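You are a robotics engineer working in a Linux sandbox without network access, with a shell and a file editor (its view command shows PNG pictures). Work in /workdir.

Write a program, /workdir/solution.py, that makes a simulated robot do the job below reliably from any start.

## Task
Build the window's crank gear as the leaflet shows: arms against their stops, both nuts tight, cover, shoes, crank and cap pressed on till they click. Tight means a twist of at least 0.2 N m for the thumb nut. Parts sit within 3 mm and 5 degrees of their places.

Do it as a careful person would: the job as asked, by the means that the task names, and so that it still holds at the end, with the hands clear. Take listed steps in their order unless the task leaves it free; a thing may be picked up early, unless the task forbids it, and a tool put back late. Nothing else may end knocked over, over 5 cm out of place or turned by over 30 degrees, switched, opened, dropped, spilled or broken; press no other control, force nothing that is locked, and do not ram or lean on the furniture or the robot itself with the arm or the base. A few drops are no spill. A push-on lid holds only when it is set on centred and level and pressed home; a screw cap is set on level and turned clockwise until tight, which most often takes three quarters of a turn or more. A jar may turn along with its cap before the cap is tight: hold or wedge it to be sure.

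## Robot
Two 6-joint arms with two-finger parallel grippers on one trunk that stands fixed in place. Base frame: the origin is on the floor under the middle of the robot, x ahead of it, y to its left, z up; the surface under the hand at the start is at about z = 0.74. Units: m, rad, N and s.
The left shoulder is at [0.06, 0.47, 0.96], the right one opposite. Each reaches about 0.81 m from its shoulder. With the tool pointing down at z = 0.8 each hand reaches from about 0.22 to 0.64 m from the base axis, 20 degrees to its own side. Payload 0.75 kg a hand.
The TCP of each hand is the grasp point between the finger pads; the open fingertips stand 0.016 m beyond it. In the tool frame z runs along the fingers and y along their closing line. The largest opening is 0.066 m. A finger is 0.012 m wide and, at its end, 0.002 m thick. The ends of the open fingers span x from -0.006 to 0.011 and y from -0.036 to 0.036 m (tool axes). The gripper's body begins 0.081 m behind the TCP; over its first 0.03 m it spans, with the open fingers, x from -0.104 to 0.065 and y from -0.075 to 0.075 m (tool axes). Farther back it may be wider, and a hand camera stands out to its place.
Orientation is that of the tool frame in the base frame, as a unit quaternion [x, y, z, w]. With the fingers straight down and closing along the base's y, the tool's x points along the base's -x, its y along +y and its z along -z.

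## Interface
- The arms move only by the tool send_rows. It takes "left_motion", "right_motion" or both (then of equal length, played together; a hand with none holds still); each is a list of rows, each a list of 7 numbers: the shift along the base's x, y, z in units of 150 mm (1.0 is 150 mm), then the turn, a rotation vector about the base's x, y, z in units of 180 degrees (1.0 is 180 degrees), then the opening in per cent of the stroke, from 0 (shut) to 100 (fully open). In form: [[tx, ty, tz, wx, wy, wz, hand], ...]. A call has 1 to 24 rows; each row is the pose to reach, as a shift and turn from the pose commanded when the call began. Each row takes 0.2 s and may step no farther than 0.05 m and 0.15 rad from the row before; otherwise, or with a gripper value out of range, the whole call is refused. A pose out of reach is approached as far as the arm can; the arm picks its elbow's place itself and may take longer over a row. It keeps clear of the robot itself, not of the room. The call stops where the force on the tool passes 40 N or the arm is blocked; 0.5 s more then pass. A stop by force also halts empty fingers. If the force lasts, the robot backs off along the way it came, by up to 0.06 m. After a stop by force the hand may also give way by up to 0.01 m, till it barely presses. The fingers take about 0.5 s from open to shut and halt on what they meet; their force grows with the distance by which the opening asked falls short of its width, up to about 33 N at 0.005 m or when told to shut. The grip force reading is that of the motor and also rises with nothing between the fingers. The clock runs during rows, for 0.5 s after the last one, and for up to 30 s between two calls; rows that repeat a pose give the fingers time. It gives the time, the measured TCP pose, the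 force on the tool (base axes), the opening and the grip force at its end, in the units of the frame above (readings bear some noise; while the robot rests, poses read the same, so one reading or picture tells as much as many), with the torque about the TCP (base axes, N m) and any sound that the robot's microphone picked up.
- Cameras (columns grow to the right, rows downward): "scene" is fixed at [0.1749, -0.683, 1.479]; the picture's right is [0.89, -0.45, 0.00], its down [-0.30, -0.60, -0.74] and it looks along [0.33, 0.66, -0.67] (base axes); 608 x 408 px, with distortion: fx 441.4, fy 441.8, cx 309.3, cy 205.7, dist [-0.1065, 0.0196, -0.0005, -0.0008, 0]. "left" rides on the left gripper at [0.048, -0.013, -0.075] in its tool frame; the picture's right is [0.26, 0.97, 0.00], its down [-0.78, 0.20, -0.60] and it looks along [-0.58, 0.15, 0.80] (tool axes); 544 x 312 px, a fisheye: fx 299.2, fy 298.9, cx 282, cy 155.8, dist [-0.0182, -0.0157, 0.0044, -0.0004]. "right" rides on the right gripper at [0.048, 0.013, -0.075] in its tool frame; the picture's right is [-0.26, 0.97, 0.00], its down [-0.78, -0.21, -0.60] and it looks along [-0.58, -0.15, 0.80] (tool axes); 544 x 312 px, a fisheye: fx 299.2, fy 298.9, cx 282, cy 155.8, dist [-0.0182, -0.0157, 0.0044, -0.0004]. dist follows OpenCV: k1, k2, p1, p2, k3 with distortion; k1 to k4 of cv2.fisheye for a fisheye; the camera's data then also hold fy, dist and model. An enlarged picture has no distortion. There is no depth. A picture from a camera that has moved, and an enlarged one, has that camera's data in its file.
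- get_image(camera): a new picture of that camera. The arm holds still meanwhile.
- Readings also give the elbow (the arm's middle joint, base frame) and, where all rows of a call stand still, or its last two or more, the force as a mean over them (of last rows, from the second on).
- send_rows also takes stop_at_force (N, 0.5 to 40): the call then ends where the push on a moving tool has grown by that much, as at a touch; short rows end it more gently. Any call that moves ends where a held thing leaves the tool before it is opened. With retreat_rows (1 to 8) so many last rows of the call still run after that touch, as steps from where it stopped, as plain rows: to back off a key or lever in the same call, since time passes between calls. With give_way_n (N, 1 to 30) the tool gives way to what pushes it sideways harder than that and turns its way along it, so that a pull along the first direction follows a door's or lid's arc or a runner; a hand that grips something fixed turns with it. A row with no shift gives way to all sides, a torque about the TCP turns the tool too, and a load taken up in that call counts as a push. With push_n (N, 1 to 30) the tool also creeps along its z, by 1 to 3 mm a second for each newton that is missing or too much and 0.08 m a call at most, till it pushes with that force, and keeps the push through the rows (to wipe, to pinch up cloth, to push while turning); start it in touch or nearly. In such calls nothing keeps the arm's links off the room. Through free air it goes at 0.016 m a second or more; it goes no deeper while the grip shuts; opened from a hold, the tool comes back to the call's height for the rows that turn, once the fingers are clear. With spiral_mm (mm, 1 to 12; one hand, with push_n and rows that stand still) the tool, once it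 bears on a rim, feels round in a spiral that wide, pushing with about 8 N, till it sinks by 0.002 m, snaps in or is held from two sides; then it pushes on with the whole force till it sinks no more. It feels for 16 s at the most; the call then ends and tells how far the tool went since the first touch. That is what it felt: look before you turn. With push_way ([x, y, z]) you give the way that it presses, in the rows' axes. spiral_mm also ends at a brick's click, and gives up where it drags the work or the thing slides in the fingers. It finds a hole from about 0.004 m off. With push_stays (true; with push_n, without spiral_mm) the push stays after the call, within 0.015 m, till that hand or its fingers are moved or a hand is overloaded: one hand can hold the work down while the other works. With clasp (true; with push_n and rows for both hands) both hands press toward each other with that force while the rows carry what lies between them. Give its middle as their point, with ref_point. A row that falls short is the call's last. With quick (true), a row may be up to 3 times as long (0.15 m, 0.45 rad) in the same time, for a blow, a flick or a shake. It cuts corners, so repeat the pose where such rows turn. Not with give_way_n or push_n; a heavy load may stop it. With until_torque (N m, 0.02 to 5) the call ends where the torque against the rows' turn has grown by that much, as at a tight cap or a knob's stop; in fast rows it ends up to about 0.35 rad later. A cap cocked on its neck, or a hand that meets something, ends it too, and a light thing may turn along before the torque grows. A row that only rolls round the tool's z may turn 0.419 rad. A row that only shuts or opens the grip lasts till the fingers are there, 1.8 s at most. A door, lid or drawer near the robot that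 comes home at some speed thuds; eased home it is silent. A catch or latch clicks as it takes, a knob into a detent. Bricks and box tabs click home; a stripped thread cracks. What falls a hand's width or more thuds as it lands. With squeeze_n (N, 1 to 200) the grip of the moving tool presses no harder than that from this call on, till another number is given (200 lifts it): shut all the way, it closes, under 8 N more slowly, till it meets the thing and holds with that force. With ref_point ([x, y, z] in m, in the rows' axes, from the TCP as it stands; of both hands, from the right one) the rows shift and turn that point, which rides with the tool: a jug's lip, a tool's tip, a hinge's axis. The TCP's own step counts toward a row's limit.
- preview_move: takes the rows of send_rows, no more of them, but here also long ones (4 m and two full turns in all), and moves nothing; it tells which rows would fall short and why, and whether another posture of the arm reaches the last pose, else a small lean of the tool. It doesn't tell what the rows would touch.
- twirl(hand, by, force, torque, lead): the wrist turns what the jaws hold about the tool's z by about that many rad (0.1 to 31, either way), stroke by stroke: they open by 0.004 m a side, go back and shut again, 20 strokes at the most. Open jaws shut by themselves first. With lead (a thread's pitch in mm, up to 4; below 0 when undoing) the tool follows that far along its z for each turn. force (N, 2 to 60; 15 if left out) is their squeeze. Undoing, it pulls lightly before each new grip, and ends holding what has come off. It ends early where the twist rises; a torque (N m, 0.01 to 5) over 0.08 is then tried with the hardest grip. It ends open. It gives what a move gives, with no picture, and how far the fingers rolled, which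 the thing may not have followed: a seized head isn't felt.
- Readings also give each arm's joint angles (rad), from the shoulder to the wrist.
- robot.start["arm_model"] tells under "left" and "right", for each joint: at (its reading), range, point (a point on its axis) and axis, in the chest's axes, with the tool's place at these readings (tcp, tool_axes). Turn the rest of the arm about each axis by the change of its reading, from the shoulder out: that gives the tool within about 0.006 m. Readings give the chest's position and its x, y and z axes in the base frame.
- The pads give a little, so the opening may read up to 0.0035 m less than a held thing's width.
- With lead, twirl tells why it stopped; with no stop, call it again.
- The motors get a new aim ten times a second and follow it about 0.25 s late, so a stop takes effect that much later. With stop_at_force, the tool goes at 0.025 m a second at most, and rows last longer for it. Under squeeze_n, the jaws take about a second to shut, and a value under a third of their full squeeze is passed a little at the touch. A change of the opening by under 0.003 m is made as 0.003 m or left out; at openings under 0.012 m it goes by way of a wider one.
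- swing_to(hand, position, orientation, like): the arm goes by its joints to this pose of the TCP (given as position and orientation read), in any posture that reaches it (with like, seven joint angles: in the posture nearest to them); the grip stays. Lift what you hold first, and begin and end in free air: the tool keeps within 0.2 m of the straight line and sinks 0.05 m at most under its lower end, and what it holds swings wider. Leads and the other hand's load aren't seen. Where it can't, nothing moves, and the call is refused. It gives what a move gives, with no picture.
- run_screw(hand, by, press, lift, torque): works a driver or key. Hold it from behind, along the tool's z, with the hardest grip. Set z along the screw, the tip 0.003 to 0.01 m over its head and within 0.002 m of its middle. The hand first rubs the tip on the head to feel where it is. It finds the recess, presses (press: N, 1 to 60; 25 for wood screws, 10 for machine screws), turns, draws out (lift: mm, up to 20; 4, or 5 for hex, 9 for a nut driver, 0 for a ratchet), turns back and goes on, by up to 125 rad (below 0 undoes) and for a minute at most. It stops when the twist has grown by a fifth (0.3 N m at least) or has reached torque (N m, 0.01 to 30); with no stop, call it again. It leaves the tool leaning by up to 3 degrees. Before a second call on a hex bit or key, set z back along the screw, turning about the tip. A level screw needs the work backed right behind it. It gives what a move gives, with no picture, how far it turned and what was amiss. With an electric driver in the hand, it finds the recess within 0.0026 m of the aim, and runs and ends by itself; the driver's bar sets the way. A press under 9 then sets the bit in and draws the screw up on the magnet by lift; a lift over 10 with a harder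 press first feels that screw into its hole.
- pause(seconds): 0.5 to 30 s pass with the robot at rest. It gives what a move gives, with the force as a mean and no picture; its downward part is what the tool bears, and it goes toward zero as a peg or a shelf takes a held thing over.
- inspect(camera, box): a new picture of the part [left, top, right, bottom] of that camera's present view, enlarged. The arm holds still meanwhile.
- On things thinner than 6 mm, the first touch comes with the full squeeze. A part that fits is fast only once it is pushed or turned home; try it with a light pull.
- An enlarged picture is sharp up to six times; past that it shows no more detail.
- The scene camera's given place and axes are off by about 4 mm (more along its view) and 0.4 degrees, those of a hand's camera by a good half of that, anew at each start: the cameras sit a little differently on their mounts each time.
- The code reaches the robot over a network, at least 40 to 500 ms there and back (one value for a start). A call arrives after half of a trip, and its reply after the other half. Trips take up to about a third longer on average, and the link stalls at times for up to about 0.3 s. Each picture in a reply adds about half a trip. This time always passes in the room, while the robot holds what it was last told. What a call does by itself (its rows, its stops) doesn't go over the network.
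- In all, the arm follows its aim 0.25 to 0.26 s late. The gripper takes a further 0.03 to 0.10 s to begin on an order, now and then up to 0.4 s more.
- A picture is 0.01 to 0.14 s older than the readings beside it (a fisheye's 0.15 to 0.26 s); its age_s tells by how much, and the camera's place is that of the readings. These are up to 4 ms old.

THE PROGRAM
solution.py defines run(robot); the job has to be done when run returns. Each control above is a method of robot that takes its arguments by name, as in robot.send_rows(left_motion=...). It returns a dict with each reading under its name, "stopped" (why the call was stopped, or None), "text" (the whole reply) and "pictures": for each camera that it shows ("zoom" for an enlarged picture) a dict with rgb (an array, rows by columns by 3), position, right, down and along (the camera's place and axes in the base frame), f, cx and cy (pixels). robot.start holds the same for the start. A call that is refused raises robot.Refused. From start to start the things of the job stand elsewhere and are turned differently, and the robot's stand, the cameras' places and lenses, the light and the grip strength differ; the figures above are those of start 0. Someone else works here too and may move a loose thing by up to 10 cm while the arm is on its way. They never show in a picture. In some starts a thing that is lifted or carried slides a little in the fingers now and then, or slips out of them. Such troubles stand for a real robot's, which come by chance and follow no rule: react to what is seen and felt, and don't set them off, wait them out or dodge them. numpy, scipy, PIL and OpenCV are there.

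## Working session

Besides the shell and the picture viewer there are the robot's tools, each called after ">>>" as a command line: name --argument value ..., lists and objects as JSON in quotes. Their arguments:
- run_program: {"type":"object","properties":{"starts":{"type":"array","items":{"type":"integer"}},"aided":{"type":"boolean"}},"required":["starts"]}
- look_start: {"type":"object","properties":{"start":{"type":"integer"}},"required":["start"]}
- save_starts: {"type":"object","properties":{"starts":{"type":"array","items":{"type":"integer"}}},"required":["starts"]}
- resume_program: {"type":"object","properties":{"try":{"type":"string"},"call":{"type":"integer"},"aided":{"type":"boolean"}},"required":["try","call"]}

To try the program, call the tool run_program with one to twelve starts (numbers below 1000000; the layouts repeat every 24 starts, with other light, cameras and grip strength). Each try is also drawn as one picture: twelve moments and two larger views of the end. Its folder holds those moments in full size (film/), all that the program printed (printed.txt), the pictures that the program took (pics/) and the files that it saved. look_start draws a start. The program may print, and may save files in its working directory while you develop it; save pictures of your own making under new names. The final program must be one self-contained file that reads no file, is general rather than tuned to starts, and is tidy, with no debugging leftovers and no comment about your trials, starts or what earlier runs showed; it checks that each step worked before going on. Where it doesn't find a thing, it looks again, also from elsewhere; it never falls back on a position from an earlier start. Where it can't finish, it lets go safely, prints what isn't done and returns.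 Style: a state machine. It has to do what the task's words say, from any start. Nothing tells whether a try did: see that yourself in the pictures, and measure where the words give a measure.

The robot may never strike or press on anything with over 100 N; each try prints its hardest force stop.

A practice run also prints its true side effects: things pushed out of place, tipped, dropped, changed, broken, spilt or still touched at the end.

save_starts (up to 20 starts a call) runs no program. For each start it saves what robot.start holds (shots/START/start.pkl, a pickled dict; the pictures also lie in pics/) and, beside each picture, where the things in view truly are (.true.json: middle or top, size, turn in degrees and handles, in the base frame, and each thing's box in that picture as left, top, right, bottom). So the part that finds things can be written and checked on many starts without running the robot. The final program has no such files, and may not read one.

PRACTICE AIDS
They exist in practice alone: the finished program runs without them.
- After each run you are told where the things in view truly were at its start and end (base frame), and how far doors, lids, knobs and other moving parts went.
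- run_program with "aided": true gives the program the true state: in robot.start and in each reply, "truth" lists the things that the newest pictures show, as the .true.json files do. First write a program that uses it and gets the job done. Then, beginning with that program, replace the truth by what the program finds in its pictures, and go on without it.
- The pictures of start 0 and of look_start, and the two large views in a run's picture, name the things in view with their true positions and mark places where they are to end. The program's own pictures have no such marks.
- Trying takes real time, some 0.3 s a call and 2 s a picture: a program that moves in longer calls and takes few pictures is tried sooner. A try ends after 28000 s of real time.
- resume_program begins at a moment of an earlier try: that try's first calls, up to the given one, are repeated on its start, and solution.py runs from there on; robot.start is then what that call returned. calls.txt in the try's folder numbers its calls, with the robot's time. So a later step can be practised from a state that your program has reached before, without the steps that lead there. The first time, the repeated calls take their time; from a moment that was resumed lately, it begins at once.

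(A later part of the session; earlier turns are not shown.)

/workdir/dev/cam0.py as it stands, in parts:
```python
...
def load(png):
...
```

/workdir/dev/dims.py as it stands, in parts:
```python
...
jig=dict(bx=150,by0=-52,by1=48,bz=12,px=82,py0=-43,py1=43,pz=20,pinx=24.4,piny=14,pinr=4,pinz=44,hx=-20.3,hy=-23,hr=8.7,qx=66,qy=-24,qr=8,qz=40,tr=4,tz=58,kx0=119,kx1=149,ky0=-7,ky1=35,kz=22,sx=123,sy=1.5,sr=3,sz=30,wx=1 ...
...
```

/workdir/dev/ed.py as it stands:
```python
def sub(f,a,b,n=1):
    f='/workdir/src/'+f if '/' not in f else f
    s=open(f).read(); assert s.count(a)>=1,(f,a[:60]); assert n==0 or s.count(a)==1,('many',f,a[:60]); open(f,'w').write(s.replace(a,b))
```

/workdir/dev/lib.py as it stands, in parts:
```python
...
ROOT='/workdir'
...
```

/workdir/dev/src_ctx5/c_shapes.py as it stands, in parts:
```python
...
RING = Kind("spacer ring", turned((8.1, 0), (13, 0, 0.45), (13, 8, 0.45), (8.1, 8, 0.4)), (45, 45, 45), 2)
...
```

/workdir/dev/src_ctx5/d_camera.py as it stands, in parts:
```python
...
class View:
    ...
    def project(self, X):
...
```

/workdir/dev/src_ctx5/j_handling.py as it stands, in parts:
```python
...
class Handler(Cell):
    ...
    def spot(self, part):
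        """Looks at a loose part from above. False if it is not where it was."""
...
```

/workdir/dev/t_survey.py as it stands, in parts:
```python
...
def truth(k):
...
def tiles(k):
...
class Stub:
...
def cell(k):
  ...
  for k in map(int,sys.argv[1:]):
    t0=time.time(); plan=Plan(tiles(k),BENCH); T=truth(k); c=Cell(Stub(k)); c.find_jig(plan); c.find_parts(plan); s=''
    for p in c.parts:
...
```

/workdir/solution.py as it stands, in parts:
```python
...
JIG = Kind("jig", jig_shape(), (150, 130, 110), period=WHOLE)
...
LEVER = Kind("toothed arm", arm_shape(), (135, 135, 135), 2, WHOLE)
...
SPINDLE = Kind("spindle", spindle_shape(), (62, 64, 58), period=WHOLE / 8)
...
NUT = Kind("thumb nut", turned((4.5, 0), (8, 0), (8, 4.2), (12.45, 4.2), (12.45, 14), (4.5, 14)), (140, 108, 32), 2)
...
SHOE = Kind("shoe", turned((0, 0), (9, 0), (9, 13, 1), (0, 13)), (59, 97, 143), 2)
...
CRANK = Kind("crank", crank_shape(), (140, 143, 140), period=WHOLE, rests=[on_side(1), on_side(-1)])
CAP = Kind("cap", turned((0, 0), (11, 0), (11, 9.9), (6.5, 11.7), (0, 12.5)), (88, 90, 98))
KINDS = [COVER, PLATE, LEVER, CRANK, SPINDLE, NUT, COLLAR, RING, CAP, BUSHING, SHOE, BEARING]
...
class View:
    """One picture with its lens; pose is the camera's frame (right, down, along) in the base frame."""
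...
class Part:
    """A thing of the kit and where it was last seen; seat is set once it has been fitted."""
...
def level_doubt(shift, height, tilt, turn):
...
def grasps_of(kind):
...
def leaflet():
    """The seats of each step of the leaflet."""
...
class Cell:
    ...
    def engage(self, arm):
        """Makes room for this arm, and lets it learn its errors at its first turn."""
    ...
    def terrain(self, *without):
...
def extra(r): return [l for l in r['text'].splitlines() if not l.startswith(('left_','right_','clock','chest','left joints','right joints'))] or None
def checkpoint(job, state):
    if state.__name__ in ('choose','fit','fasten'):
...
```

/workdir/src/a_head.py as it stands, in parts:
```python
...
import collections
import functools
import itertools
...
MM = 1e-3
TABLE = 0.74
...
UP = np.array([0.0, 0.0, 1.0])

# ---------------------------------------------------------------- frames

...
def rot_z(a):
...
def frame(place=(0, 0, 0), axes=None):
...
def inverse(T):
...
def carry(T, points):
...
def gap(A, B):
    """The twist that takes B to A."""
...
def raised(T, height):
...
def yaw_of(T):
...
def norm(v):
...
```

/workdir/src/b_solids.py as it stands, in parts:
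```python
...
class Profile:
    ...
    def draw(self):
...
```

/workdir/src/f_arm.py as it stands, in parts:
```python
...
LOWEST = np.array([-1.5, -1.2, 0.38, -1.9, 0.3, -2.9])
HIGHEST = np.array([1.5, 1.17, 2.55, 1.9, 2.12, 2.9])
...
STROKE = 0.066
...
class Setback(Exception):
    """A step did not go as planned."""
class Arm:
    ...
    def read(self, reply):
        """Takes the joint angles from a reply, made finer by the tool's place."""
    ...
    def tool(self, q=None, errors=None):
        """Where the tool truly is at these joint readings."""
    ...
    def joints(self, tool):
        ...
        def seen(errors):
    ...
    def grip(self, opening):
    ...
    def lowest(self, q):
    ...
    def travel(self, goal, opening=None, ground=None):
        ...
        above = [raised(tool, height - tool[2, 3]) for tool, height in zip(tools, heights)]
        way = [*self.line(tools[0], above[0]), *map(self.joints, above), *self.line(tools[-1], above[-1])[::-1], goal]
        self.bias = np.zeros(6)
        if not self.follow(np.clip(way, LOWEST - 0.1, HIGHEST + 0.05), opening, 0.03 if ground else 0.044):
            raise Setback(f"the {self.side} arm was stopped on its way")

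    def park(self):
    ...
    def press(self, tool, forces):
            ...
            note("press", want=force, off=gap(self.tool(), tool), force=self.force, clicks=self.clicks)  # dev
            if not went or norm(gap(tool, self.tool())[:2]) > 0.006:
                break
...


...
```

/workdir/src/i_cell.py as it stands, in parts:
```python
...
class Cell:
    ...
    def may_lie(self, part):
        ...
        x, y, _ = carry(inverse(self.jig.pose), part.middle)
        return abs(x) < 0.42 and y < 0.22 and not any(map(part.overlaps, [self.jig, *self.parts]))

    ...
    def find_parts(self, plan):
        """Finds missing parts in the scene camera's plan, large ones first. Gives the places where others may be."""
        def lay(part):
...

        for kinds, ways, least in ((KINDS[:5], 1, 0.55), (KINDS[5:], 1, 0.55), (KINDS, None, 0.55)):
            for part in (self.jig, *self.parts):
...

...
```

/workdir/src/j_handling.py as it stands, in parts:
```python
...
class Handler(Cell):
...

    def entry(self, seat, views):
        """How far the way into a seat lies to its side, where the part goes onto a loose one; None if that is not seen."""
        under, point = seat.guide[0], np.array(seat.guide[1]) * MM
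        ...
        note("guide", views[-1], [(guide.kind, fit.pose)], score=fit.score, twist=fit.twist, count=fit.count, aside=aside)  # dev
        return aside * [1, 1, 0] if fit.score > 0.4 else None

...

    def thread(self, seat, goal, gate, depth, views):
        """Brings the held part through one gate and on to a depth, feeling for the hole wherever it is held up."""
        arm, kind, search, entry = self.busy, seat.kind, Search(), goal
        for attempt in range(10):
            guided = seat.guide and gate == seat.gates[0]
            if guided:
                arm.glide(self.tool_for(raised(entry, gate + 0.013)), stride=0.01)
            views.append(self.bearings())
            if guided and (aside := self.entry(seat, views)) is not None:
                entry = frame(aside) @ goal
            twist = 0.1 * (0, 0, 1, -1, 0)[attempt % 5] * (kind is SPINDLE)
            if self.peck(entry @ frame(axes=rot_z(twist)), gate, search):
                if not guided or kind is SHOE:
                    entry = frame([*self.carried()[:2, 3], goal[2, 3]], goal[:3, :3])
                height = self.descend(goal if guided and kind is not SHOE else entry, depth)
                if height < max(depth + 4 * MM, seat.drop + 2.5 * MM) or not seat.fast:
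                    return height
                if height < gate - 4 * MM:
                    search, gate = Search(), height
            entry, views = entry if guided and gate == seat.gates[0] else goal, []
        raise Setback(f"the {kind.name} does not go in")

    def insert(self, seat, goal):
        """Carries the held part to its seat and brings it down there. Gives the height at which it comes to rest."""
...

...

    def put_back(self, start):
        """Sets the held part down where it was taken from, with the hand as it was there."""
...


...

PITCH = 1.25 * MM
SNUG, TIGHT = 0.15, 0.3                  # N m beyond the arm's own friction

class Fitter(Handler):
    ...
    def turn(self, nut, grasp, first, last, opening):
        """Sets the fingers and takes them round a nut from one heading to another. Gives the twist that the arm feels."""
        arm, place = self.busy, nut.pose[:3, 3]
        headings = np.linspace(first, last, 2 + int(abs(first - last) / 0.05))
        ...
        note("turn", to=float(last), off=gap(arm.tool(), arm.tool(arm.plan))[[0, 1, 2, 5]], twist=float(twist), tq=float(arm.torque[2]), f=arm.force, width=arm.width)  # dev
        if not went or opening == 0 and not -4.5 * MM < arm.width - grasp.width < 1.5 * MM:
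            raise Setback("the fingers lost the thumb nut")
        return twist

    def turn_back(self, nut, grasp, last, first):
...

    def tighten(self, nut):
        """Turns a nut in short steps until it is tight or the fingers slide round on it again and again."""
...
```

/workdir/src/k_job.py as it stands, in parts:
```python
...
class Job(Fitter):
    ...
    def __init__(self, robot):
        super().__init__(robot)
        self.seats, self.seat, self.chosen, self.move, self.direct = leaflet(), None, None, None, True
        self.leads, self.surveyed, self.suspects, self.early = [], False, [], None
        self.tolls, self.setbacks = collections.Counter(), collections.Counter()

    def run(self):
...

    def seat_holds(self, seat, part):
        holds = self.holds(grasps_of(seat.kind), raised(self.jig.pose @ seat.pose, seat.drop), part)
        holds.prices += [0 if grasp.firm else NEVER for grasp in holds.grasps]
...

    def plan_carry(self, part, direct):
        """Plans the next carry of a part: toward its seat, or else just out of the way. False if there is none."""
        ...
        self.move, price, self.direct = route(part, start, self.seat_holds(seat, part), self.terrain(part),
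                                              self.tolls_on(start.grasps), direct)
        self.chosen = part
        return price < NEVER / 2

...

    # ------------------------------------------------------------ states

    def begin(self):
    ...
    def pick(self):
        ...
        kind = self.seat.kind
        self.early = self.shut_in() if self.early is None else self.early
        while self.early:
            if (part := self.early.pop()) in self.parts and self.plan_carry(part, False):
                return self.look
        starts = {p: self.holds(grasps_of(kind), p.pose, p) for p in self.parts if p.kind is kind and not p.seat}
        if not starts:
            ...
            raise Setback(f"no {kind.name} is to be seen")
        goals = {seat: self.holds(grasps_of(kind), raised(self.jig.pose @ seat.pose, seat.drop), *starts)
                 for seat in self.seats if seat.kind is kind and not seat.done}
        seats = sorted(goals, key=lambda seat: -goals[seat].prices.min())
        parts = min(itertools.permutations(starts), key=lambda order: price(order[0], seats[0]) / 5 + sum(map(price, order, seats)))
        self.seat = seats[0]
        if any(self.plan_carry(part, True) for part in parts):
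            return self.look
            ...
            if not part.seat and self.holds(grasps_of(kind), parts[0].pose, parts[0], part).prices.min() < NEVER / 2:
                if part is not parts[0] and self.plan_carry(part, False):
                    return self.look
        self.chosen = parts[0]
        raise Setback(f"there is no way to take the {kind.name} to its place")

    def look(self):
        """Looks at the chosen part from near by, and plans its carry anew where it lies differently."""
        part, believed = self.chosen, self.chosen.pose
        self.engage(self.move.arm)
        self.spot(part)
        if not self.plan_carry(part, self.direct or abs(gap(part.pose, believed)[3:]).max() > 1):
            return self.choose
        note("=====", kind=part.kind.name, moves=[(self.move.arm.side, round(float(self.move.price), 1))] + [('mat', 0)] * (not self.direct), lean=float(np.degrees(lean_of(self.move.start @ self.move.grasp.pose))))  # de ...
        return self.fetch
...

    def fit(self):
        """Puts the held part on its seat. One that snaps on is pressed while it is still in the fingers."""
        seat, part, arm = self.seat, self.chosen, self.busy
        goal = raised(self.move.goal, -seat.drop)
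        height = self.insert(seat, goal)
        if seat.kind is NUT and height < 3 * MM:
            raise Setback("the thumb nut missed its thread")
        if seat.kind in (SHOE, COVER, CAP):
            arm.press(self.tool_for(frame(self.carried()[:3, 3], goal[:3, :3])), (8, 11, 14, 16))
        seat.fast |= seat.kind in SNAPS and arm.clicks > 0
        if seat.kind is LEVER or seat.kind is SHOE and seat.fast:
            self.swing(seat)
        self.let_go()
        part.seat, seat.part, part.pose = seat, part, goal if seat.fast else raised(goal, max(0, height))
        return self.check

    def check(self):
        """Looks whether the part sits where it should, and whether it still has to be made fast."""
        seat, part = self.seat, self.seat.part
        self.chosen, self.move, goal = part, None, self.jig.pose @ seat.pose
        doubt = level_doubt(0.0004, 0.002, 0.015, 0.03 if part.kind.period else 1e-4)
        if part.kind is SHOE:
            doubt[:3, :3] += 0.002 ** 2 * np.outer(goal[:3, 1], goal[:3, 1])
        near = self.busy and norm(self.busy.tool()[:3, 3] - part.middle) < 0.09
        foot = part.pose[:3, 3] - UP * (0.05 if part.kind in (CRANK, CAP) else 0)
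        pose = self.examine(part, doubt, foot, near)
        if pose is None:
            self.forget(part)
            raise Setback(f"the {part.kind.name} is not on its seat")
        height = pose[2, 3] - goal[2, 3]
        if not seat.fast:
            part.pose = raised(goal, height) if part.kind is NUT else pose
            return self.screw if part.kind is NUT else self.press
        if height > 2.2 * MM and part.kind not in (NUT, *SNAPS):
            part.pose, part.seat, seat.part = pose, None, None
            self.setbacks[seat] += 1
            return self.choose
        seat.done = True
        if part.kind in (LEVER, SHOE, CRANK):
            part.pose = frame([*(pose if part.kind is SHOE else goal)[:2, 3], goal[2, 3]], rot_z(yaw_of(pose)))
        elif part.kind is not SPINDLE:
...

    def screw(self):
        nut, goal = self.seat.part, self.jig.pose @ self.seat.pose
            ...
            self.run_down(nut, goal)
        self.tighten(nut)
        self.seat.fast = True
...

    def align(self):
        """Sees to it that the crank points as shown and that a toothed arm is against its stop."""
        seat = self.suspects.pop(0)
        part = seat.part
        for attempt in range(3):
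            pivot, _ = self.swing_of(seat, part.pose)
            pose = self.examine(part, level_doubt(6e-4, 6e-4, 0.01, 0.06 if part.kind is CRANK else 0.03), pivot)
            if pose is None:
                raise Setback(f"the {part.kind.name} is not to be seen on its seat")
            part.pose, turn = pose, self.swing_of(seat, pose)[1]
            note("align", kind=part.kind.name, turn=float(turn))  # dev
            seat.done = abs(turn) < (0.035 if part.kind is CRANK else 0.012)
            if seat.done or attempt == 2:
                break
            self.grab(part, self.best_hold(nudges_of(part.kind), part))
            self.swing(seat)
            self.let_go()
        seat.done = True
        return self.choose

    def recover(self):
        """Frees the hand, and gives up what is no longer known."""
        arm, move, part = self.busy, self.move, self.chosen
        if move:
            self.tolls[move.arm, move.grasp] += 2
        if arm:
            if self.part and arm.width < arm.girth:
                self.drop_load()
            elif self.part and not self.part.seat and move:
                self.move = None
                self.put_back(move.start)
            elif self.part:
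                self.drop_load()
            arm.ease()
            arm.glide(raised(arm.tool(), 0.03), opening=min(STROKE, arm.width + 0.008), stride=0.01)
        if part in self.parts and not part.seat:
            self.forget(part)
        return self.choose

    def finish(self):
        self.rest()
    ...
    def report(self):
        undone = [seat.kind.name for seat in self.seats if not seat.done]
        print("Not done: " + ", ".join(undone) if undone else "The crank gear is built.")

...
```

```bash
cd /workdir && cat > dev/a_tmp.py <<'EOF'
from ed import sub
def between(f,a,b,new):
    p='/workdir/src/'+f; s=open(p).read(); i=s.index(a); j=s.index(b,i) if b else len(s); open(p,'w').write(s[:i]+new+s[j:])
sub('a_head.py','import functools','import contextlib\nimport functools')
f='f_arm.py'
sub(f,'''        way = [*self.line(tools[0], above[0]), *map(self.joints, above), *self.line(tools[-1], above[-1])[::-1], goal]
        self.bias = np.zeros(6)
        if not self.follow(np.clip(way, LOWEST - 0.1, HIGHEST + 0.05), opening, 0.03 if ground else 0.044):
            raise Setback(f"the {self.side} arm was stopped on its way")
''','''        up, on = self.line(tools[0], above[0]), [*map(self.joints, above), *self.line(tools[-1], above[-1])[::-1], goal]
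        legs = [(up, None), (on, opening)] if len(up) > 1 and opening not in (None, self.opening) else [(up + on, opening)]
        self.bias = np.zeros(6)
        for way, width in legs:
            if not self.follow(np.clip(way, LOWEST - 0.1, HIGHEST + 0.05), width, 0.03 if ground else 0.044):
                raise Setback(f"the {self.side} arm was stopped on its way")
''')
sub(f,'norm(gap(tool, self.tool())[:2]) > 0.006','norm(gap(tool, self.tool())[:3] * [1, 1, 0.5]) > 0.006')
f='j_handling.py'
between(f,'    def thread(','    def insert(','''    def thread(self, seat, goal, gate, depth, views):
        """Brings the held part through one gate and on to a depth, feeling for the hole wherever it is held up."""
        arm, kind, search, aside = self.busy, seat.kind, Search(), np.zeros(3)
        for twist in 2 * (0, 0, 0.1, -0.1, 0):
            aim, guided = goal @ frame(axes=rot_z(twist * (kind is SPINDLE))), seat.guide and gate == seat.gates[0]
            if guided:
                arm.glide(self.tool_for(frame(aside + UP * (gate + 0.013)) @ aim), stride=0.01)
            views.append(self.bearings())
            aside = self.entry(seat, views, aside) if guided else np.zeros(3)
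            if self.peck(frame(aside) @ aim, gate, search):
                if not guided or kind is SHOE:
                    aim = frame([*self.carried()[:2, 3], aim[2, 3]], aim[:3, :3])
                height = self.descend(aim, depth)
                if height < max(depth + 4 * MM, seat.drop + 2.5 * MM) or not seat.fast:
                    return height
                if height < gate - 4 * MM:
                    search, gate = Search(), height
            views = []
        raise Setback(f"the {kind.name} does not go in")

''')
sub(f,'''    def entry(self, seat, views):
        """How far the way into a seat lies to its side, where the part goes onto a loose one; None if that is not seen."""''','''    def entry(self, seat, views, before):
        """How far the way into a seat lies to its side, where the part goes onto a loose one."""''')
sub(f,'if fit.score > 0.4 else None','if fit.score > 0.4 else before')
between(f,'    def put_back(','# ------','''    def put_back(self, tool):
        """Lowers the held part under a pose of the tool until it is held up, and lets it go whatever happens."""
        arm = self.busy
        with contextlib.suppress(Setback):
            arm.travel(arm.joints(raised(tool, 0.02)), ground=self.terrain(self.part).ground)
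        with contextlib.suppress(Setback):
            self.descend(self.carried(arm.plan), TABLE - 0.006 - arm.lowest(arm.plan))
        self.let_go()


''')
sub(f,'PITCH = 1.25 * MM\n','PITCH, THREAD = 1.25 * MM, 7.5 * MM      # a thumb nut starts so high over its seat\n')
sub(f,'''Gives the twist that the arm feels."""''','''

        Gives the twist that the arm then feels, or None where the stroke was cut short."""''')
sub(f,'to another. \n','to another.\n')
sub(f,'''        if not went or opening == 0 and not -4.5 * MM < arm.width - grasp.width < 1.5 * MM:
            raise Setback("the fingers lost the thumb nut")
        return twist
''','''        if opening == 0 and abs(arm.width - grasp.width) > 4.5 * MM:
            raise Setback("the fingers lost the thumb nut")
        if opening > 0 and not went:
            raise Setback("the open fingers do not get round the thumb nut")
        return twist if went else None
''')
between(f,'    def tighten(',None,'''    def tighten(self, nut, goal):
        """Turns a nut in short steps until it is tight, or is snug and the fingers slide round it again and again."""
        move, headings = self.strokes(nut, (13,))
        marks, grasp = headings[::3], move.grasp
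        self.reach(nut, move)
        self.gauge(nut, goal)
        friction = [self.turn(nut, grasp, a, b, grasp.release) for a, b in zip(marks, marks[1:])]
        last, peaks_felt = marks[-1], []
        for _ in range(12):
            self.turn_back(nut, grasp, last, marks[0])
            twists = [0]
            for first, last, idle in zip(marks, marks[1:], friction):
                twist = self.turn(nut, grasp, first, last, 0)
                twists.append(0 if twist is None else twist - idle)
                if twist is None or twists[-1] > TIGHT or twists[-2] > SNUG:
                    break
            note("tighten", twists=[round(float(t), 2) for t in twists[1:]])  # dev
            peaks_felt.append(max(twists))
            if peaks_felt[-1] > TIGHT or sum(peak > SNUG for peak in peaks_felt) == 4:
                self.busy.ease()
                self.busy.grip(grasp.release)
                if self.gauge(nut, goal) > 0.7 * MM:
                    break
                return self.withdraw(nut, grasp.release)
        raise Setback("the thumb nut does not get tight")
''')
f='k_job.py'
sub(f,'''self.chosen, self.move, self.direct = leaflet(), None, None, None, True
        self.leads, self.surveyed, self.suspects, self.early = [], False, [], None
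        self.tolls, self.setbacks = collections.Counter(), collections.Counter()
''','''self.chosen, self.move = leaflet(), None, None, None
        self.aside, self.direct = False, False
        self.leads, self.surveyed, self.suspects, self.askew = [], False, [], set()
        self.tolls, self.setbacks, self.nudges = collections.Counter(), collections.Counter(), collections.Counter()
''')
sub(f,'''    def seat_holds(self, seat, part):
        holds = self.holds(grasps_of(seat.kind), raised(self.jig.pose @ seat.pose, seat.drop), part)''','''    def seat_holds(self, seat, *without):
        holds = self.holds(grasps_of(seat.kind), raised(self.jig.pose @ seat.pose, seat.drop), *without)''')
sub(f,'def plan_carry(self, part, direct):','def plan_carry(self, part, aside):')
sub(f,'''self.tolls_on(start.grasps), direct)
        self.chosen = part
''','''self.tolls_on(start.grasps), not aside)
        self.chosen, self.aside = part, aside
''')
sub(f,'''        self.early = self.shut_in() if self.early is None else self.early
        while self.early:
            if (part := self.early.pop()) in self.parts and self.plan_carry(part, False):
                return self.look
''','''        if self.seat is self.seats[0] and any(self.plan_carry(part, aside=True) for part in self.shut_in()):
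            return self.look
''')
sub(f,'''        goals = {seat: self.holds(grasps_of(kind), raised(self.jig.pose @ seat.pose, seat.drop), *starts)
                 for seat in self.seats if seat.kind is kind and not seat.done}
''','''        goals = {seat: self.seat_holds(seat, *starts) for seat in self.seats if seat.kind is kind and not seat.done}
''')
sub(f,'self.plan_carry(part, True) for part in parts','self.plan_carry(part, aside=False) for part in parts')
sub(f,'part is not parts[0] and self.plan_carry(part, False)','part is not parts[0] and self.plan_carry(part, aside=True)')
sub(f,'self.chosen = parts[0]\n','self.chosen, self.move = parts[0], None\n')
between(f,'    def look(self)','        note("====','''    def look(self):
        """Looks at the chosen part from near by, and plans its carry anew."""
        part = self.chosen
        self.engage(self.move.arm)
        self.spot(part)
        if not self.plan_carry(part, self.aside):
            return self.choose
''')
sub(f,'''    # ------------------------------------------------------------ states
''','''    def settle(self):
        """Takes the chosen part to be on its seat, until that has been checked."""
        part, seat = self.chosen, self.seat
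        part.seat, seat.part = seat, part
        part.pose = raised(self.move.goal, THREAD * (part.kind is NUT) - seat.drop)

    # ------------------------------------------------------------ states
''')
between(f,'    def fit(self)','    def screw(self)','''    def fit(self):
        """Puts the held part on its seat. One that snaps on is pressed while it is still in the fingers."""
        seat, arm = self.seat, self.busy
        goal = raised(self.move.goal, -seat.drop)
        if self.insert(seat, goal) < 3 * MM and seat.kind is NUT:
            raise Setback("the thumb nut missed its thread")
        self.settle()
        if seat.kind in SNAPS:
            arm.press(self.tool_for(frame(self.carried()[:3, 3], goal[:3, :3])), (8, 11, 14, 16))
            seat.fast = arm.clicks > 0
        if seat.kind in (LEVER, SHOE) and seat.fast:
            self.swing(seat)
        self.let_go()
        self.settle()
        return self.check

    def check(self):
        """Looks whether the part sits where it should, and whether it still has to be made fast."""
        seat, part, kind = self.seat, self.seat.part, self.seat.kind
        self.chosen, self.move, goal = part, None, self.jig.pose @ seat.pose
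        doubt = level_doubt(0.0004, 0.002, 0.015, 0.04 if kind.period else 1e-4)
        doubt[:3, :3] += (0.002 * (kind is SHOE)) ** 2 * np.outer(goal[:3, 1], goal[:3, 1])
        near = self.busy and norm(self.busy.tool()[:3, 3] - part.middle) < 0.09
        pose = self.examine(part, doubt, part.pose[:3, 3] - UP * (0.05 if kind in (CRANK, CAP) else 0), near)
        locked = seat.fast and kind in (NUT, *SNAPS)
        if pose is None and not locked:
            self.forget(part)
            raise Setback(f"the {kind.name} is not on its seat")
        pose = goal if pose is None else pose
        height = pose[2, 3] - goal[2, 3]
        if not seat.fast:
            part.pose = raised(goal, height) if kind is NUT else pose
            return self.screw if kind is NUT else self.press
        if height > 2.2 * MM and not locked:
            part.pose, part.seat, seat.part = pose, None, None
            self.setbacks[seat] += 1
            return self.choose
        part.pose = frame([*(pose if kind is SHOE else goal)[:2, 3], goal[2, 3]], rot_z(yaw_of(pose)))
        seat.done = True
        if kind in (CRANK, CAP):
            self.suspects = [s for sort in (CRANK, SHOE) for s in self.seats if s.kind is sort]
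        return self.choose

''')
sub(f,'self.tighten(nut)','self.tighten(nut, goal)')
between(f,'    def align(self)','    def finish(self)','''    def align(self):
        """Sees to it that the crank points as shown, or that a toothed arm is against its stop."""
        self.seat = seat = self.suspects[0]
        self.chosen = part = seat.part
        pivot, _ = self.swing_of(seat, part.pose)
        pose = self.examine(part, level_doubt(6e-4, 6e-4, 0.01, 0.06 if part.kind is CRANK else 0.03), pivot)
        part.pose = part.pose if pose is None else pose
        note("align", kind=part.kind.name, turn=float(self.swing_of(seat, part.pose)[1]), seen=pose is not None)  # dev
        if pose is not None and abs(self.swing_of(seat, pose)[1]) < (0.035 if part.kind is CRANK else 0.012):
            self.askew.discard(self.suspects.pop(0))
        elif pose is None or self.nudges[seat] >= 4:
            self.askew.add(self.suspects.pop(0))
        else:
            self.nudges[seat] += 1
            self.grab(part, self.best_hold(nudges_of(part.kind), part))
            self.swing(seat)
            self.let_go()
        return self.choose

    def recover(self):
        """Frees the hand, and gives up what is no longer known."""
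        arm, move, part, seat = self.busy, self.move, self.chosen, self.seat
        if self.part and not part.seat:
            if seat.kind in (LEVER, SPINDLE, SHOE) and self.setbacks[seat] > 1:
                self.suspects = [s for s in self.seats if s.kind is LEVER and s.done
                                 and not any(t.part and t.guide and t.guide[0] is s for t in self.seats)]
            if arm.width >= arm.girth:
                self.put_back(move.start @ move.grasp.pose)
            elif self.direct and norm((self.carried() - move.goal)[:2, 3]) < 0.012:
                self.drop_load()
                self.settle()
        if self.part:
            self.drop_load()
            if part.seat and not part.seat.done:
                self.settle()
        if move:
            self.tolls[move.arm, move.grasp] += 2
        if part in self.parts and not part.seat:
            self.forget(part)
        if arm:
            arm.ease()
            arm.glide(raised(arm.tool(), 0.01), opening=min(STROKE, arm.width + 0.008), stride=0.01)
        return self.choose

''')
sub(f,'if not seat.done]\n        print("Not','if not seat.done or seat in self.askew]\n        print("Not')
EOF
python dev/a_tmp.py && cat > dev/rec.py <<'EOF'


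import pickle, time, traceback, os, io
LOG = []
def strip(r):
    r = dict(r)
    if r.get('pictures'): r['pictures'] = {k: {a: b for a, b in p.items() if a != 'rgb'} for k, p in r['pictures'].items()}
    return r
class Rec:
    n = 0; pics = 0; clock = 0; truth = None
    def __init__(s, robot): s.robot = robot; s.start = robot.start; s.Refused = robot.Refused; LOG.append(('start', {}, strip(robot.start), 0))
    def __getattr__(s, n):
        f = getattr(s.robot, n)
        def g(**kw):
            r = f(**kw); Rec.n += 1; LOG.append((n, kw, strip(r), Rec.n)); Rec.clock = r.get('clock', Rec.clock)
            if n not in ('get_image','inspect') and (r.get('stopped') or extra(r)): note('event', text=str(extra(r))[:110])
            return r
        return g
_vi = View.__init__
def _vinit(s, p): _vi(s, p); s.call = Rec.n
View.__init__ = _vinit
def fmt(v):
    if isinstance(v, np.ndarray): return '[' + ' '.join(f'{x:.1f}' for x in v.ravel() * (1e3 if np.abs(v).max(initial=0) < .5 else 1)) + ']'
    if isinstance(v, float): return f'{v*1e3:.1f}m' if abs(v) < .1 else f'{v:.2f}'
    return str(v)
def note(tag, view=None, items=(), **kw):
    line = f'{Rec.n} {Rec.clock:.0f}s {tag} ' + ' '.join(f'{k}={fmt(v)}' for k, v in kw.items() if v is not None)
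    with open('notes.txt', 'a') as f: f.write(line + '\n')
    if view is not None: kw.update(call=view.call, cam=view.pose.copy(), q=getattr(view, 'q', None), items=[(k.name, p.copy()) for k, p in items], blockers=[T for _, T in view.blockers])
    LOG.append(('note', kw, tag, Rec.n))
def save(): pickle.dump(LOG, open('log.pkl', 'wb'))
def extra(r): return [l for l in r['text'].splitlines() if not l.startswith(('left_','right_','clock','chest','left joints','right joints','stops so far','truth'))] or None
def all_grasps(): return [g for k in KINDS for g in grasps_of(k)] + [g for k in SNAPS for g in presses_of(k)] + [g for k in (LEVER, CRANK) for g in nudges_of(k)]
class Freezer(pickle.Pickler):
    def persistent_id(s, o):
        if isinstance(o, Kind): return ('kind', o.name)
        if isinstance(o, Rec): return ('robot', 0)
        if isinstance(o, Grasp): return ('grasp', (o.kind.name, o.pose.tolist(), o.width, o.opening))
        if isinstance(o, type) and globals().get(o.__name__) is o and o.__module__ == Part.__module__: return ('class', o.__name__)
def thaw(blob, robot=None):
    class U(pickle.Unpickler):
        def persistent_load(s, k):
            t, v = k
            if t == 'grasp': return min((g for g in all_grasps() if g.kind.name == v[0]), key=lambda g: np.abs(g.pose - v[1]).sum() + abs(g.width - v[2]) + abs(g.opening - v[3]))
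            return robot if t == 'robot' else globals()[v] if t == 'class' else next(k for k in KINDS + [JIG] if k.name == v)
    return U(io.BytesIO(blob)).load()
def checkpoint(job, state):
    b = io.BytesIO(); Freezer(b).dump({k: v for k, v in job.__dict__.items() if k != 'begin'})
    LOG.append(('note', dict(state=state.__name__, blob=b.getvalue()), 'state', Rec.n))
    with open('notes.txt', 'a') as f: f.write(f'{Rec.n} @{state.__name__}\n')
    if state.__name__ == 'pick': save()
RESUME = None
def devrun(robot):
    try:
        if RESUME:
            run, call, name = RESUME; L = pickle.load(open(f'/workdir/runs/{run}/log.pkl', 'rb')); d = [e[1] for e in L if e[2] == 'state' and e[3] == call and e[1]['state'] == name][0]
            first = dict(L[0][2]); first['pictures'] = {k: dict(p, rgb=np.zeros((408, 608, 3) if k == 'scene' else (312, 544, 3), np.uint8)) for k, p in first['pictures'].items()}
            robot.start = first; Rec.n = call
            job = Job(robot); job.__dict__.update(thaw(d['blob'], robot)); job.begin = getattr(job, name)
        else: job = Job(robot)
        globals()['JOB'] = job
        job.run()
    except Exception: note('EXC', t=traceback.format_exc()); print(traceback.format_exc()[-500:])
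    finally: save()
EOF
cat > dev/mk.py <<'EOF'
import sys,glob
"""mk.py [final | resume RUN CALL STATE | extra files]"""
src=''.join(open(f).read() for f in sorted(glob.glob('/workdir/src/*.py'))); a=sys.argv[1:]
if a[:1]==['final']: src=''.join(l for l in src.splitlines(True) if not l.rstrip().endswith('# dev'))
else:
    src+=open('/workdir/dev/rec.py').read()
    if a[:1]==['resume']: src+=f'RESUME=({a[1]!r},{a[2]},{a[3]!r})\n'; a=a[4:]
    for f in a: src+=open(f).read()
open('/workdir/solution.py','w').write(src); compile(src,'solution.py','exec'); print(len(src.splitlines()),'lines')
EOF
cat >> dev/lib.py <<'EOF'
def note(*a,**k): pass
def checkpoint(*a): pass
def thaw(blob):
    g=dict(globals()); s=open(ROOT+'/dev/rec.py').read(); exec(s[s.index('def all_grasps'):s.index('def checkpoint')],g); g['io']=__import__('io'); return g['thaw'](blob)
def jobat(L,call,name=None):
    e=[e for e in L if e[2]=='state' and e[3]<=call and name in(None,e[1]['state'])][-1]; j=Job.__new__(Job); j.__dict__.update(thaw(e[1]['blob'])); return j
EOF
cat > dev/t_route.py <<'EOF'
from t_survey import *
for k in map(int,sys.argv[1:]):
    c=cell(k); j=Job(Stub(k)); j.jig,j.parts=c.jig,c.parts; t0=time.time(); s=''
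    for _ in range(60):
        if all(x.done for x in j.seats): break
        try: j.pick()
        except Setback as e: s+=f' <{e}>'; j.seat.done=True; continue
        m,p=j.move,j.chosen; j.busy=m.arm; s+=f" {p.kind.name[-4:]}:{m.arm.side[0]}{m.price:.0f}"+('' if j.direct else '!' if j.aside else '>')
        if j.direct: j.settle(); j.seat.done=True; p.pose=raised(m.goal,-j.seat.drop)
        else: p.pose=m.goal
    print(k,c.jig.pose[:2,3].round(2),f'{time.time()-t0:.0f}s',s,flush=True)
EOF
cd dev && (python t_survey.py 0 1 2 3 4 5 > /tmp/o1 2>&1 & python t_survey.py 6 7 8 9 10 > /tmp/o2 2>&1; wait; cat /tmp/o1 /tmp/o2 | cut -c1-260)
```

```text
0 17 45s  cover:0.82 plate:0.81 d arm:0.78 d arm:0.73 indle:0.62 crank:0.60 shing:0.87 ollar:0.87 shing:0.86 shoe:0.86 b nut:0.84 shoe:0.81 aring:0.80 b nut:0.79  ring:0.79  ring:0.78 cap:0.68X[-0.06  0.17]
1 17 46s  cover:0.88 plate:0.85 d arm:0.80 crank:0.76 d arm:0.74 indle:0.67 ollar:0.88 shoe:0.87 shing:0.86 b nut:0.86 aring:0.83 shing:0.83 b nut:0.82  ring:0.81 shoe:0.81  ring:0.75 cap:0.69X[-0.08  0.15]
2 16 47s  plate:0.87 cover:0.86 d arm:0.78 d arm:0.76 crank:0.71 ollar:0.90 shoe:0.88 b nut:0.88 shoe:0.87 b nut:0.87 shing:0.86 shing:0.85 aring:0.84  ring:0.83  ring:0.82 cap:0.66X[-0.13  0.18]
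3 17 51s  cover:0.86 plate:0.82 d arm:0.79 d arm:0.75 crank:0.68 indle:0.67 shoe:0.90 shing:0.87 aring:0.87 b nut:0.86 ollar:0.86 shoe:0.86 shing:0.86 b nut:0.85  ring:0.81  ring:0.81X[0.05 0.4 ] cap:0.75X[ 0.05 -0.41]
4 16 35s  cover:0.89 plate:0.85 d arm:0.73 d arm:0.73 crank:0.71 indle:0.68 shing:0.86  ring:0.83 shing:0.82 shoe:0.80 shoe:0.79 b nut:0.77 ollar:0.76 cap:0.76X[-0.27 -0.03] aring:0.71 b nut:0.70
5 17 43s  cover:0.88 plate:0.87 d arm:0.78 d arm:0.75 crank:0.73 indle:0.62 ollar:0.90 shing:0.86 shing:0.86 b nut:0.83 aring:0.82 shoe:0.81 shoe:0.80 b nut:0.80  ring:0.78  ring:0.76 cap:0.71X[-0.04  0.19]
6 17 44s  cover:0.86 plate:0.86 d arm:0.77 d arm:0.76 crank:0.70 indle:0.68 ollar:0.89 shing:0.87 b nut:0.85 b nut:0.85 shoe:0.85 aring:0.83 shing:0.83 shoe:0.82  ring:0.81  ring:0.80 cap:0.68X[-0.16  0.11]
7 16 47s  cover:0.90 plate:0.87 crank:0.80 d arm:0.67 d arm:0.58 ollar:0.90 shing:0.89 shing:0.88 b nut:0.84 aring:0.81 b nut:0.81  ring:0.80  ring:0.79 shoe:0.79 shoe:0.79 cap:0.64X[-0.1   0.17]
8 17 35s  cover:0.92 plate:0.86 d arm:0.80 crank:0.78 d arm:0.76 indle:0.63 shing:0.88 shing:0.85 b nut:0.83 shoe:0.80 aring:0.80 ollar:0.79 shoe:0.77  ring:0.75  ring:0.73 b nut:0.71 cap:0.70X[-0.09  0.07]
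9 16 40s  cover:0.91 plate:0.83 crank:0.73 d arm:0.65 indle:0.65 shing:0.88 shing:0.86 b nut:0.84 shoe:0.83  ring:0.83 b nut:0.82 shoe:0.80 aring:0.79  ring:0.79 cap:0.70X[-0.08  0.01] ollar:0.69
10 17 37s  cover:0.81 plate:0.78 d arm:0.72 d arm:0.70 crank:0.69 indle:0.60 ollar:0.88 shing:0.87 b nut:0.83 b nut:0.83 aring:0.83 shoe:0.82 shoe:0.82  ring:0.80 shing:0.80  ring:0.77 cap:0.64X[-0.14  0.13]
```

```bash
cd /workdir/dev && cat > a_tmp.py <<'EOF'
from t_survey import *
for k in range(11):
    c=cell(k); T=truth(k); X=np.array([carry(inverse(c.jig.pose),t['centre']) for q,t in T])
    print(k,len(T),'x',X[:,0].min().round(2),X[:,0].max().round(2),'y',X[:,1].min().round(2),X[:,1].max().round(2),[(q.name,x[:2].round(2)) for (q,t),x in zip(T,X) if abs(x[0])>.3 or (k==3 and q is RING)])
c=cell(3); V=tiles(3); ims=[]
for p in c.parts[-2:]:
    v=max(V,key=lambda v:np.minimum(v.project(p.middle),v.size-v.project(p.middle)).min()); ims.append(draw(v,[p.body],2,(p.middle,400,330)))
for q,t in truth(3):
    if q is RING:
        m=np.array(t['centre']); v=max(V,key=lambda v:np.minimum(v.project(m),v.size-v.project(m)).min()); ims.append(draw(v,[],2,(m,400,330)))
cv2.imwrite('/tmp/m.png',np.hstack(ims))
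EOF
python a_tmp.py
```

```text
0 16 x -0.24 0.29 y -0.22 0.17 []
1 16 x -0.28 0.32 y -0.27 0.1 [('spacer ring', array([ 0.32, -0.17]))]
2 16 x -0.29 0.31 y -0.27 0.16 [('spacer ring', array([0.31, 0.16]))]
3 16 x -0.27 0.31 y -0.23 0.11 [('spacer ring', array([0.19, 0.07])), ('spacer ring', array([0.31, 0.06])), ('shoe', array([0.31, 0.11]))]
4 16 x -0.28 0.27 y -0.27 0.15 []
5 16 x -0.33 0.26 y -0.22 0.08 [('crank', array([-0.33, -0.16]))]
6 16 x -0.28 0.29 y -0.22 0.21 []
7 16 x -0.29 0.27 y -0.23 0.16 []
8 16 x -0.24 0.29 y -0.23 0.12 []
9 16 x -0.29 0.27 y -0.28 0.1 []
10 16 x -0.22 0.31 y -0.26 0.14 [('spacer ring', array([ 0.31, -0.1 ]))]
```

View /tmp/m.png

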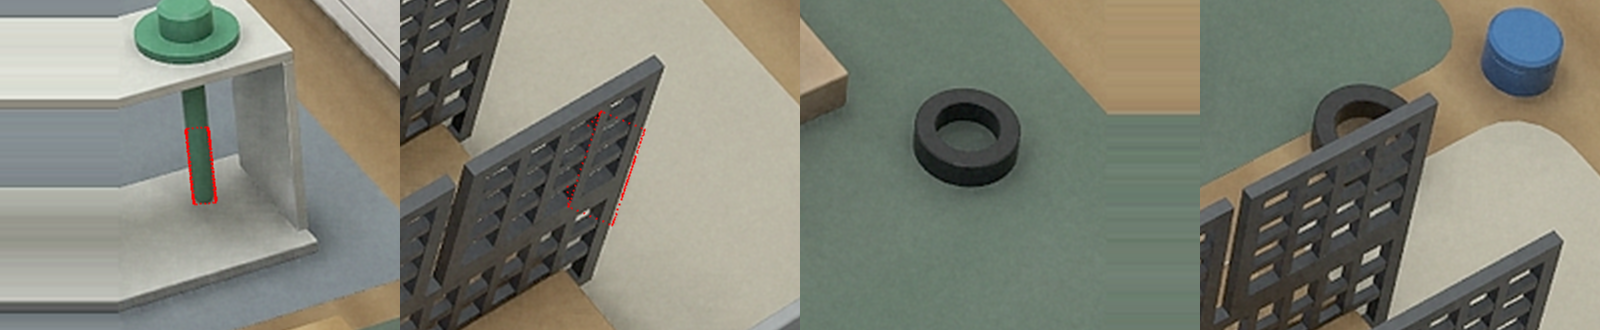

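```bash
cd /workdir && cat > dev/a_tmp.py <<'EOF'
from ed import sub
sub('i_cell.py','abs(x) < 0.42 and y < 0.22','abs(x) < 0.37 and y < 0.24')
sub('i_cell.py','((KINDS[:5], 1, 0.55), (KINDS[5:], 1, 0.55), (KINDS, None, 0.55))','((KINDS[:5], 1, 0.55), (KINDS[5:], 1, 0.55), (KINDS, None, np.inf))')
sub('i_cell.py','"""Finds missing parts in the scene camera\'s plan, large ones first. Gives the places where others may be."""','"""Finds missing parts in the scene camera\'s plan, large ones first. Gives the places of faint or tipped ones."""')
sub('/workdir/dev/t_survey.py','c.find_parts(plan); s=\'\'','leads=c.find_parts(plan); s=str([(q.name,[round(float(min(norm(l[:2]-t["centre"][:2]) for l in leads)),2) for r,t in T if r is q]) for q in c.missing()])')
EOF
python dev/a_tmp.py; cd dev; (python t_survey.py 2 3 4 > /tmp/o1 2>&1 & python t_survey.py 7 9 > /tmp/o2 2>&1; wait; cat /tmp/o1 /tmp/o2 | cut -c1-130); (python t_route.py 0 1 2 3 4 5 > /tmp/o1 2>&1 & python t_route.py 6 7 8 9 10 > /tmp/o2 2>&1; wait; cat /tmp/o1 /tmp/o2 | cut -c1-330)
```

```text
2 16 46s [('spindle', [0.32])] plate:0.87 cover:0.86 d arm:0.78 d arm:0.76 crank:0.71 ollar:0.90 shoe:0.88 b nut:0.88 shoe:0.87 b 
3 15 49s [('spacer ring', [0.17, 0.05]), ('cap', [])] cover:0.86 plate:0.82 d arm:0.79 d arm:0.75 crank:0.68 indle:0.67 shoe:0.90 
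4 16 33s [('spacer ring', [0.28, 0.14])] cover:0.89 plate:0.85 d arm:0.73 d arm:0.73 crank:0.71 indle:0.68 shing:0.86  ring:0.83 s
7 16 46s [('spindle', [0.29])] cover:0.90 plate:0.87 crank:0.80 d arm:0.67 d arm:0.58 ollar:0.90 shing:0.89 shing:0.88 b nut:0.84 
9 16 37s [('toothed arm', [0.44, 0.32])] cover:0.91 plate:0.83 crank:0.73 d arm:0.65 indle:0.65 shing:0.88 shing:0.86 b nut:0.84 s
0 [ 0.53 -0.03] 31s  ring:l2 hing:l2 hing:r2  arm:r1>  arm:l3  arm:r2 ring:r2 ring:r1 ndle:l3 late:r2  nut:l1  nut:r2 llar:l2 over:r3 shoe:r1> shoe:l2 shoe:r11 rank:l7 cap:l1
1 [0.53 0.07] 42s  ring:l1 hing:l2 hing:l1  arm:l4  arm:l1 ring:r1> ring:l2 ring:r4 ndle:l1 late:l3  nut:l1  nut:l0 llar:l2 over:l1 shoe:r2 shoe:l4 rank:l3> rank:l6> rank:l1 cap:l0
2 [ 0.54 -0.04] 36s  ring:r2 hing:l4 hing:r2  arm:r2>  arm:l5  arm:r2 ring:r2 ring:r10 <no spindle is to be seen> late:r1  nut:l1  nut:r1 llar:l2 over:r3 shoe:r0> shoe:l2 shoe:r11 rank:l9> rank:r2 cap:r2
3 [ 0.54 -0.03] 39s  ring:r1 hing:l3 hing:r2  arm:r2>  arm:l3  arm:r2 ring:r2 <no spacer ring is to be seen> ndle:l1 late:r4  nut:l1  nut:r1 llar:l2 over:r3 shoe:r2> shoe:l1 shoe:r1 rank:l5> rank:l7> rank:l1 <no cap is to be seen>
4 [ 0.54 -0.09] 19s  ring:r1 hing:r1 hing:r1  arm:r4  arm:r1 ring:r6 <no spacer ring is to be seen> ndle:l3 late:r3  nut:r1  nut:r0 llar:r0 over:r1 shoe:r0> shoe:l2 shoe:r8 rank:r4 cap:r1
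5 [0.59 0.07] 31s  ring:l1 hing:l2 hing:l2  arm:l7  arm:r1>  arm:l3 ring:l2 ring:r2> ring:l2 ndle:l4 late:l7  nut:l1  nut:l0 llar:l1 over:l3 shoe:r4 shoe:r0> shoe:l1 rank:l12> rank:l1 cap:l1
6 [0.49 0.01] 43s  ring:r1 hing:r2 hing:l2  arm:r2  arm:r2>  arm:l3 ring:r2 ring:r17 ndle:l1 late:l2> late:l2  nut:l1  nut:l0 llar:l1 over:l1 shoe:r1 shoe:r0> shoe:l1 rank:l6> rank:l1 cap:l1
7 [0.53 0.06] 50s  ring:l5! ring:l0 hing:l1 hing:l2  arm:l5  arm:r1>  arm:l1 ring:r4 ring:l2 <no spindle is to be seen> late:l3  nut:l1  nut:l0 llar:l0 over:l1 shoe:r2 shoe:r8> shoe:l1 rank:l3> rank:l6> rank:l0 cap:l1
8 [0.53 0.06] 40s  ring:r3 hing:l2 hing:l2  arm:r6  arm:r0>  arm:l2 ring:r3 ring:r5 ndle:l1 late:l4  nut:l1  nut:l0 llar:l0 over:l1 shoe:r1> shoe:l2 shoe:r5 rank:l4> rank:r7> rank:l1 cap:l0
9 [0.55 0.06] 32s  ring:r5 hing:l5 hing:l2  arm:r6 <no toothed arm is to be seen> ring:r4 ring:l3 ndle:l0 late:l4  nut:l1  nut:l0 llar:l1 over:l2 shoe:r2 shoe:r2> shoe:l1 rank:l3> rank:l6> rank:l1 cap:l0
10 [ 0.53 -0.03] 22s  ring:r1 hing:r2 hing:r2  arm:r1>  arm:l4  arm:r2 ring:r2 ring:r2 ndle:r0 late:r1  nut:l1  nut:r1 llar:l2 over:r3 shoe:r1 shoe:r4> shoe:l2 rank:l6 cap:r1
```

```bash
cd /workdir/dev && cat > a_tmp.py <<'EOF'
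from t_survey import *
ims=[]
for k,kind in ((2,SPINDLE),(7,SPINDLE),(4,RING),(9,LEVER)):
    c=cell(k); V=tiles(k); plan=Plan(V,BENCH)
    for p in (c.jig,*c.parts): plan.erase(p)
    m=[np.array(t['centre']) for q,t in truth(k) if q is kind and not any(p.kind is kind and norm(p.middle[:2]-t['centre'][:2])<.02 for p in c.parts)][0]
    C=[p for p in plan.candidates(kind,kind.rests[0])]; C2=[p for p in C if c.may_lie(p)]
    near=[(i,round(p.merit,2)) for i,p in enumerate(C2) if norm(p.middle[:2]-m[:2])<.015]
    print(k,kind.name,m,len(C),len(C2),near[:3],[round(p.merit,2) for p in C2[:3]])
    v=max(V,key=lambda v:np.minimum(v.project(m),v.size-v.project(m)).min()); it=[]
    if near:
        p=C2[near[0][0]]; j=judged(V,p); print(j and j.merit,colour_misfit(V,p),colour_of(V,p)); it=[(j or p).body]
    ims.append(draw(v,it,1.5,(m,400,400)))
cv2.imwrite('/tmp/m.png',np.hstack(ims))
EOF
python a_tmp.py
```

```text
2 spindle [0.57 0.15 0.78] 80 50 [(12, np.float32(0.33)), (13, np.float32(0.32))] [np.float32(0.42), np.float32(0.42), np.float32(0.4)]
0.6299250366550346 0.2872881578971674 [55.08 55.75 49.06]
7 spindle [0.63 0.35 0.78] 80 51 [(40, np.float32(0.22))] [np.float32(0.33), np.float32(0.33), np.float32(0.32)]
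0.20250476078435667 0.8603121746973045 [88.43 80.24 63.26]
4 spacer ring [ 0.27 -0.11  0.74] 80 44 [] [np.float32(0.54), np.float32(0.42), np.float32(0.42)]
9 toothed arm [ 0.33 -0.17  0.75] 80 44 [(15, np.float32(0.34))] [np.float32(0.41), np.float32(0.39), np.float32(0.38)]
0.6214678800645407 0.9419345987668057 [75.03 75.54 73.17]
```

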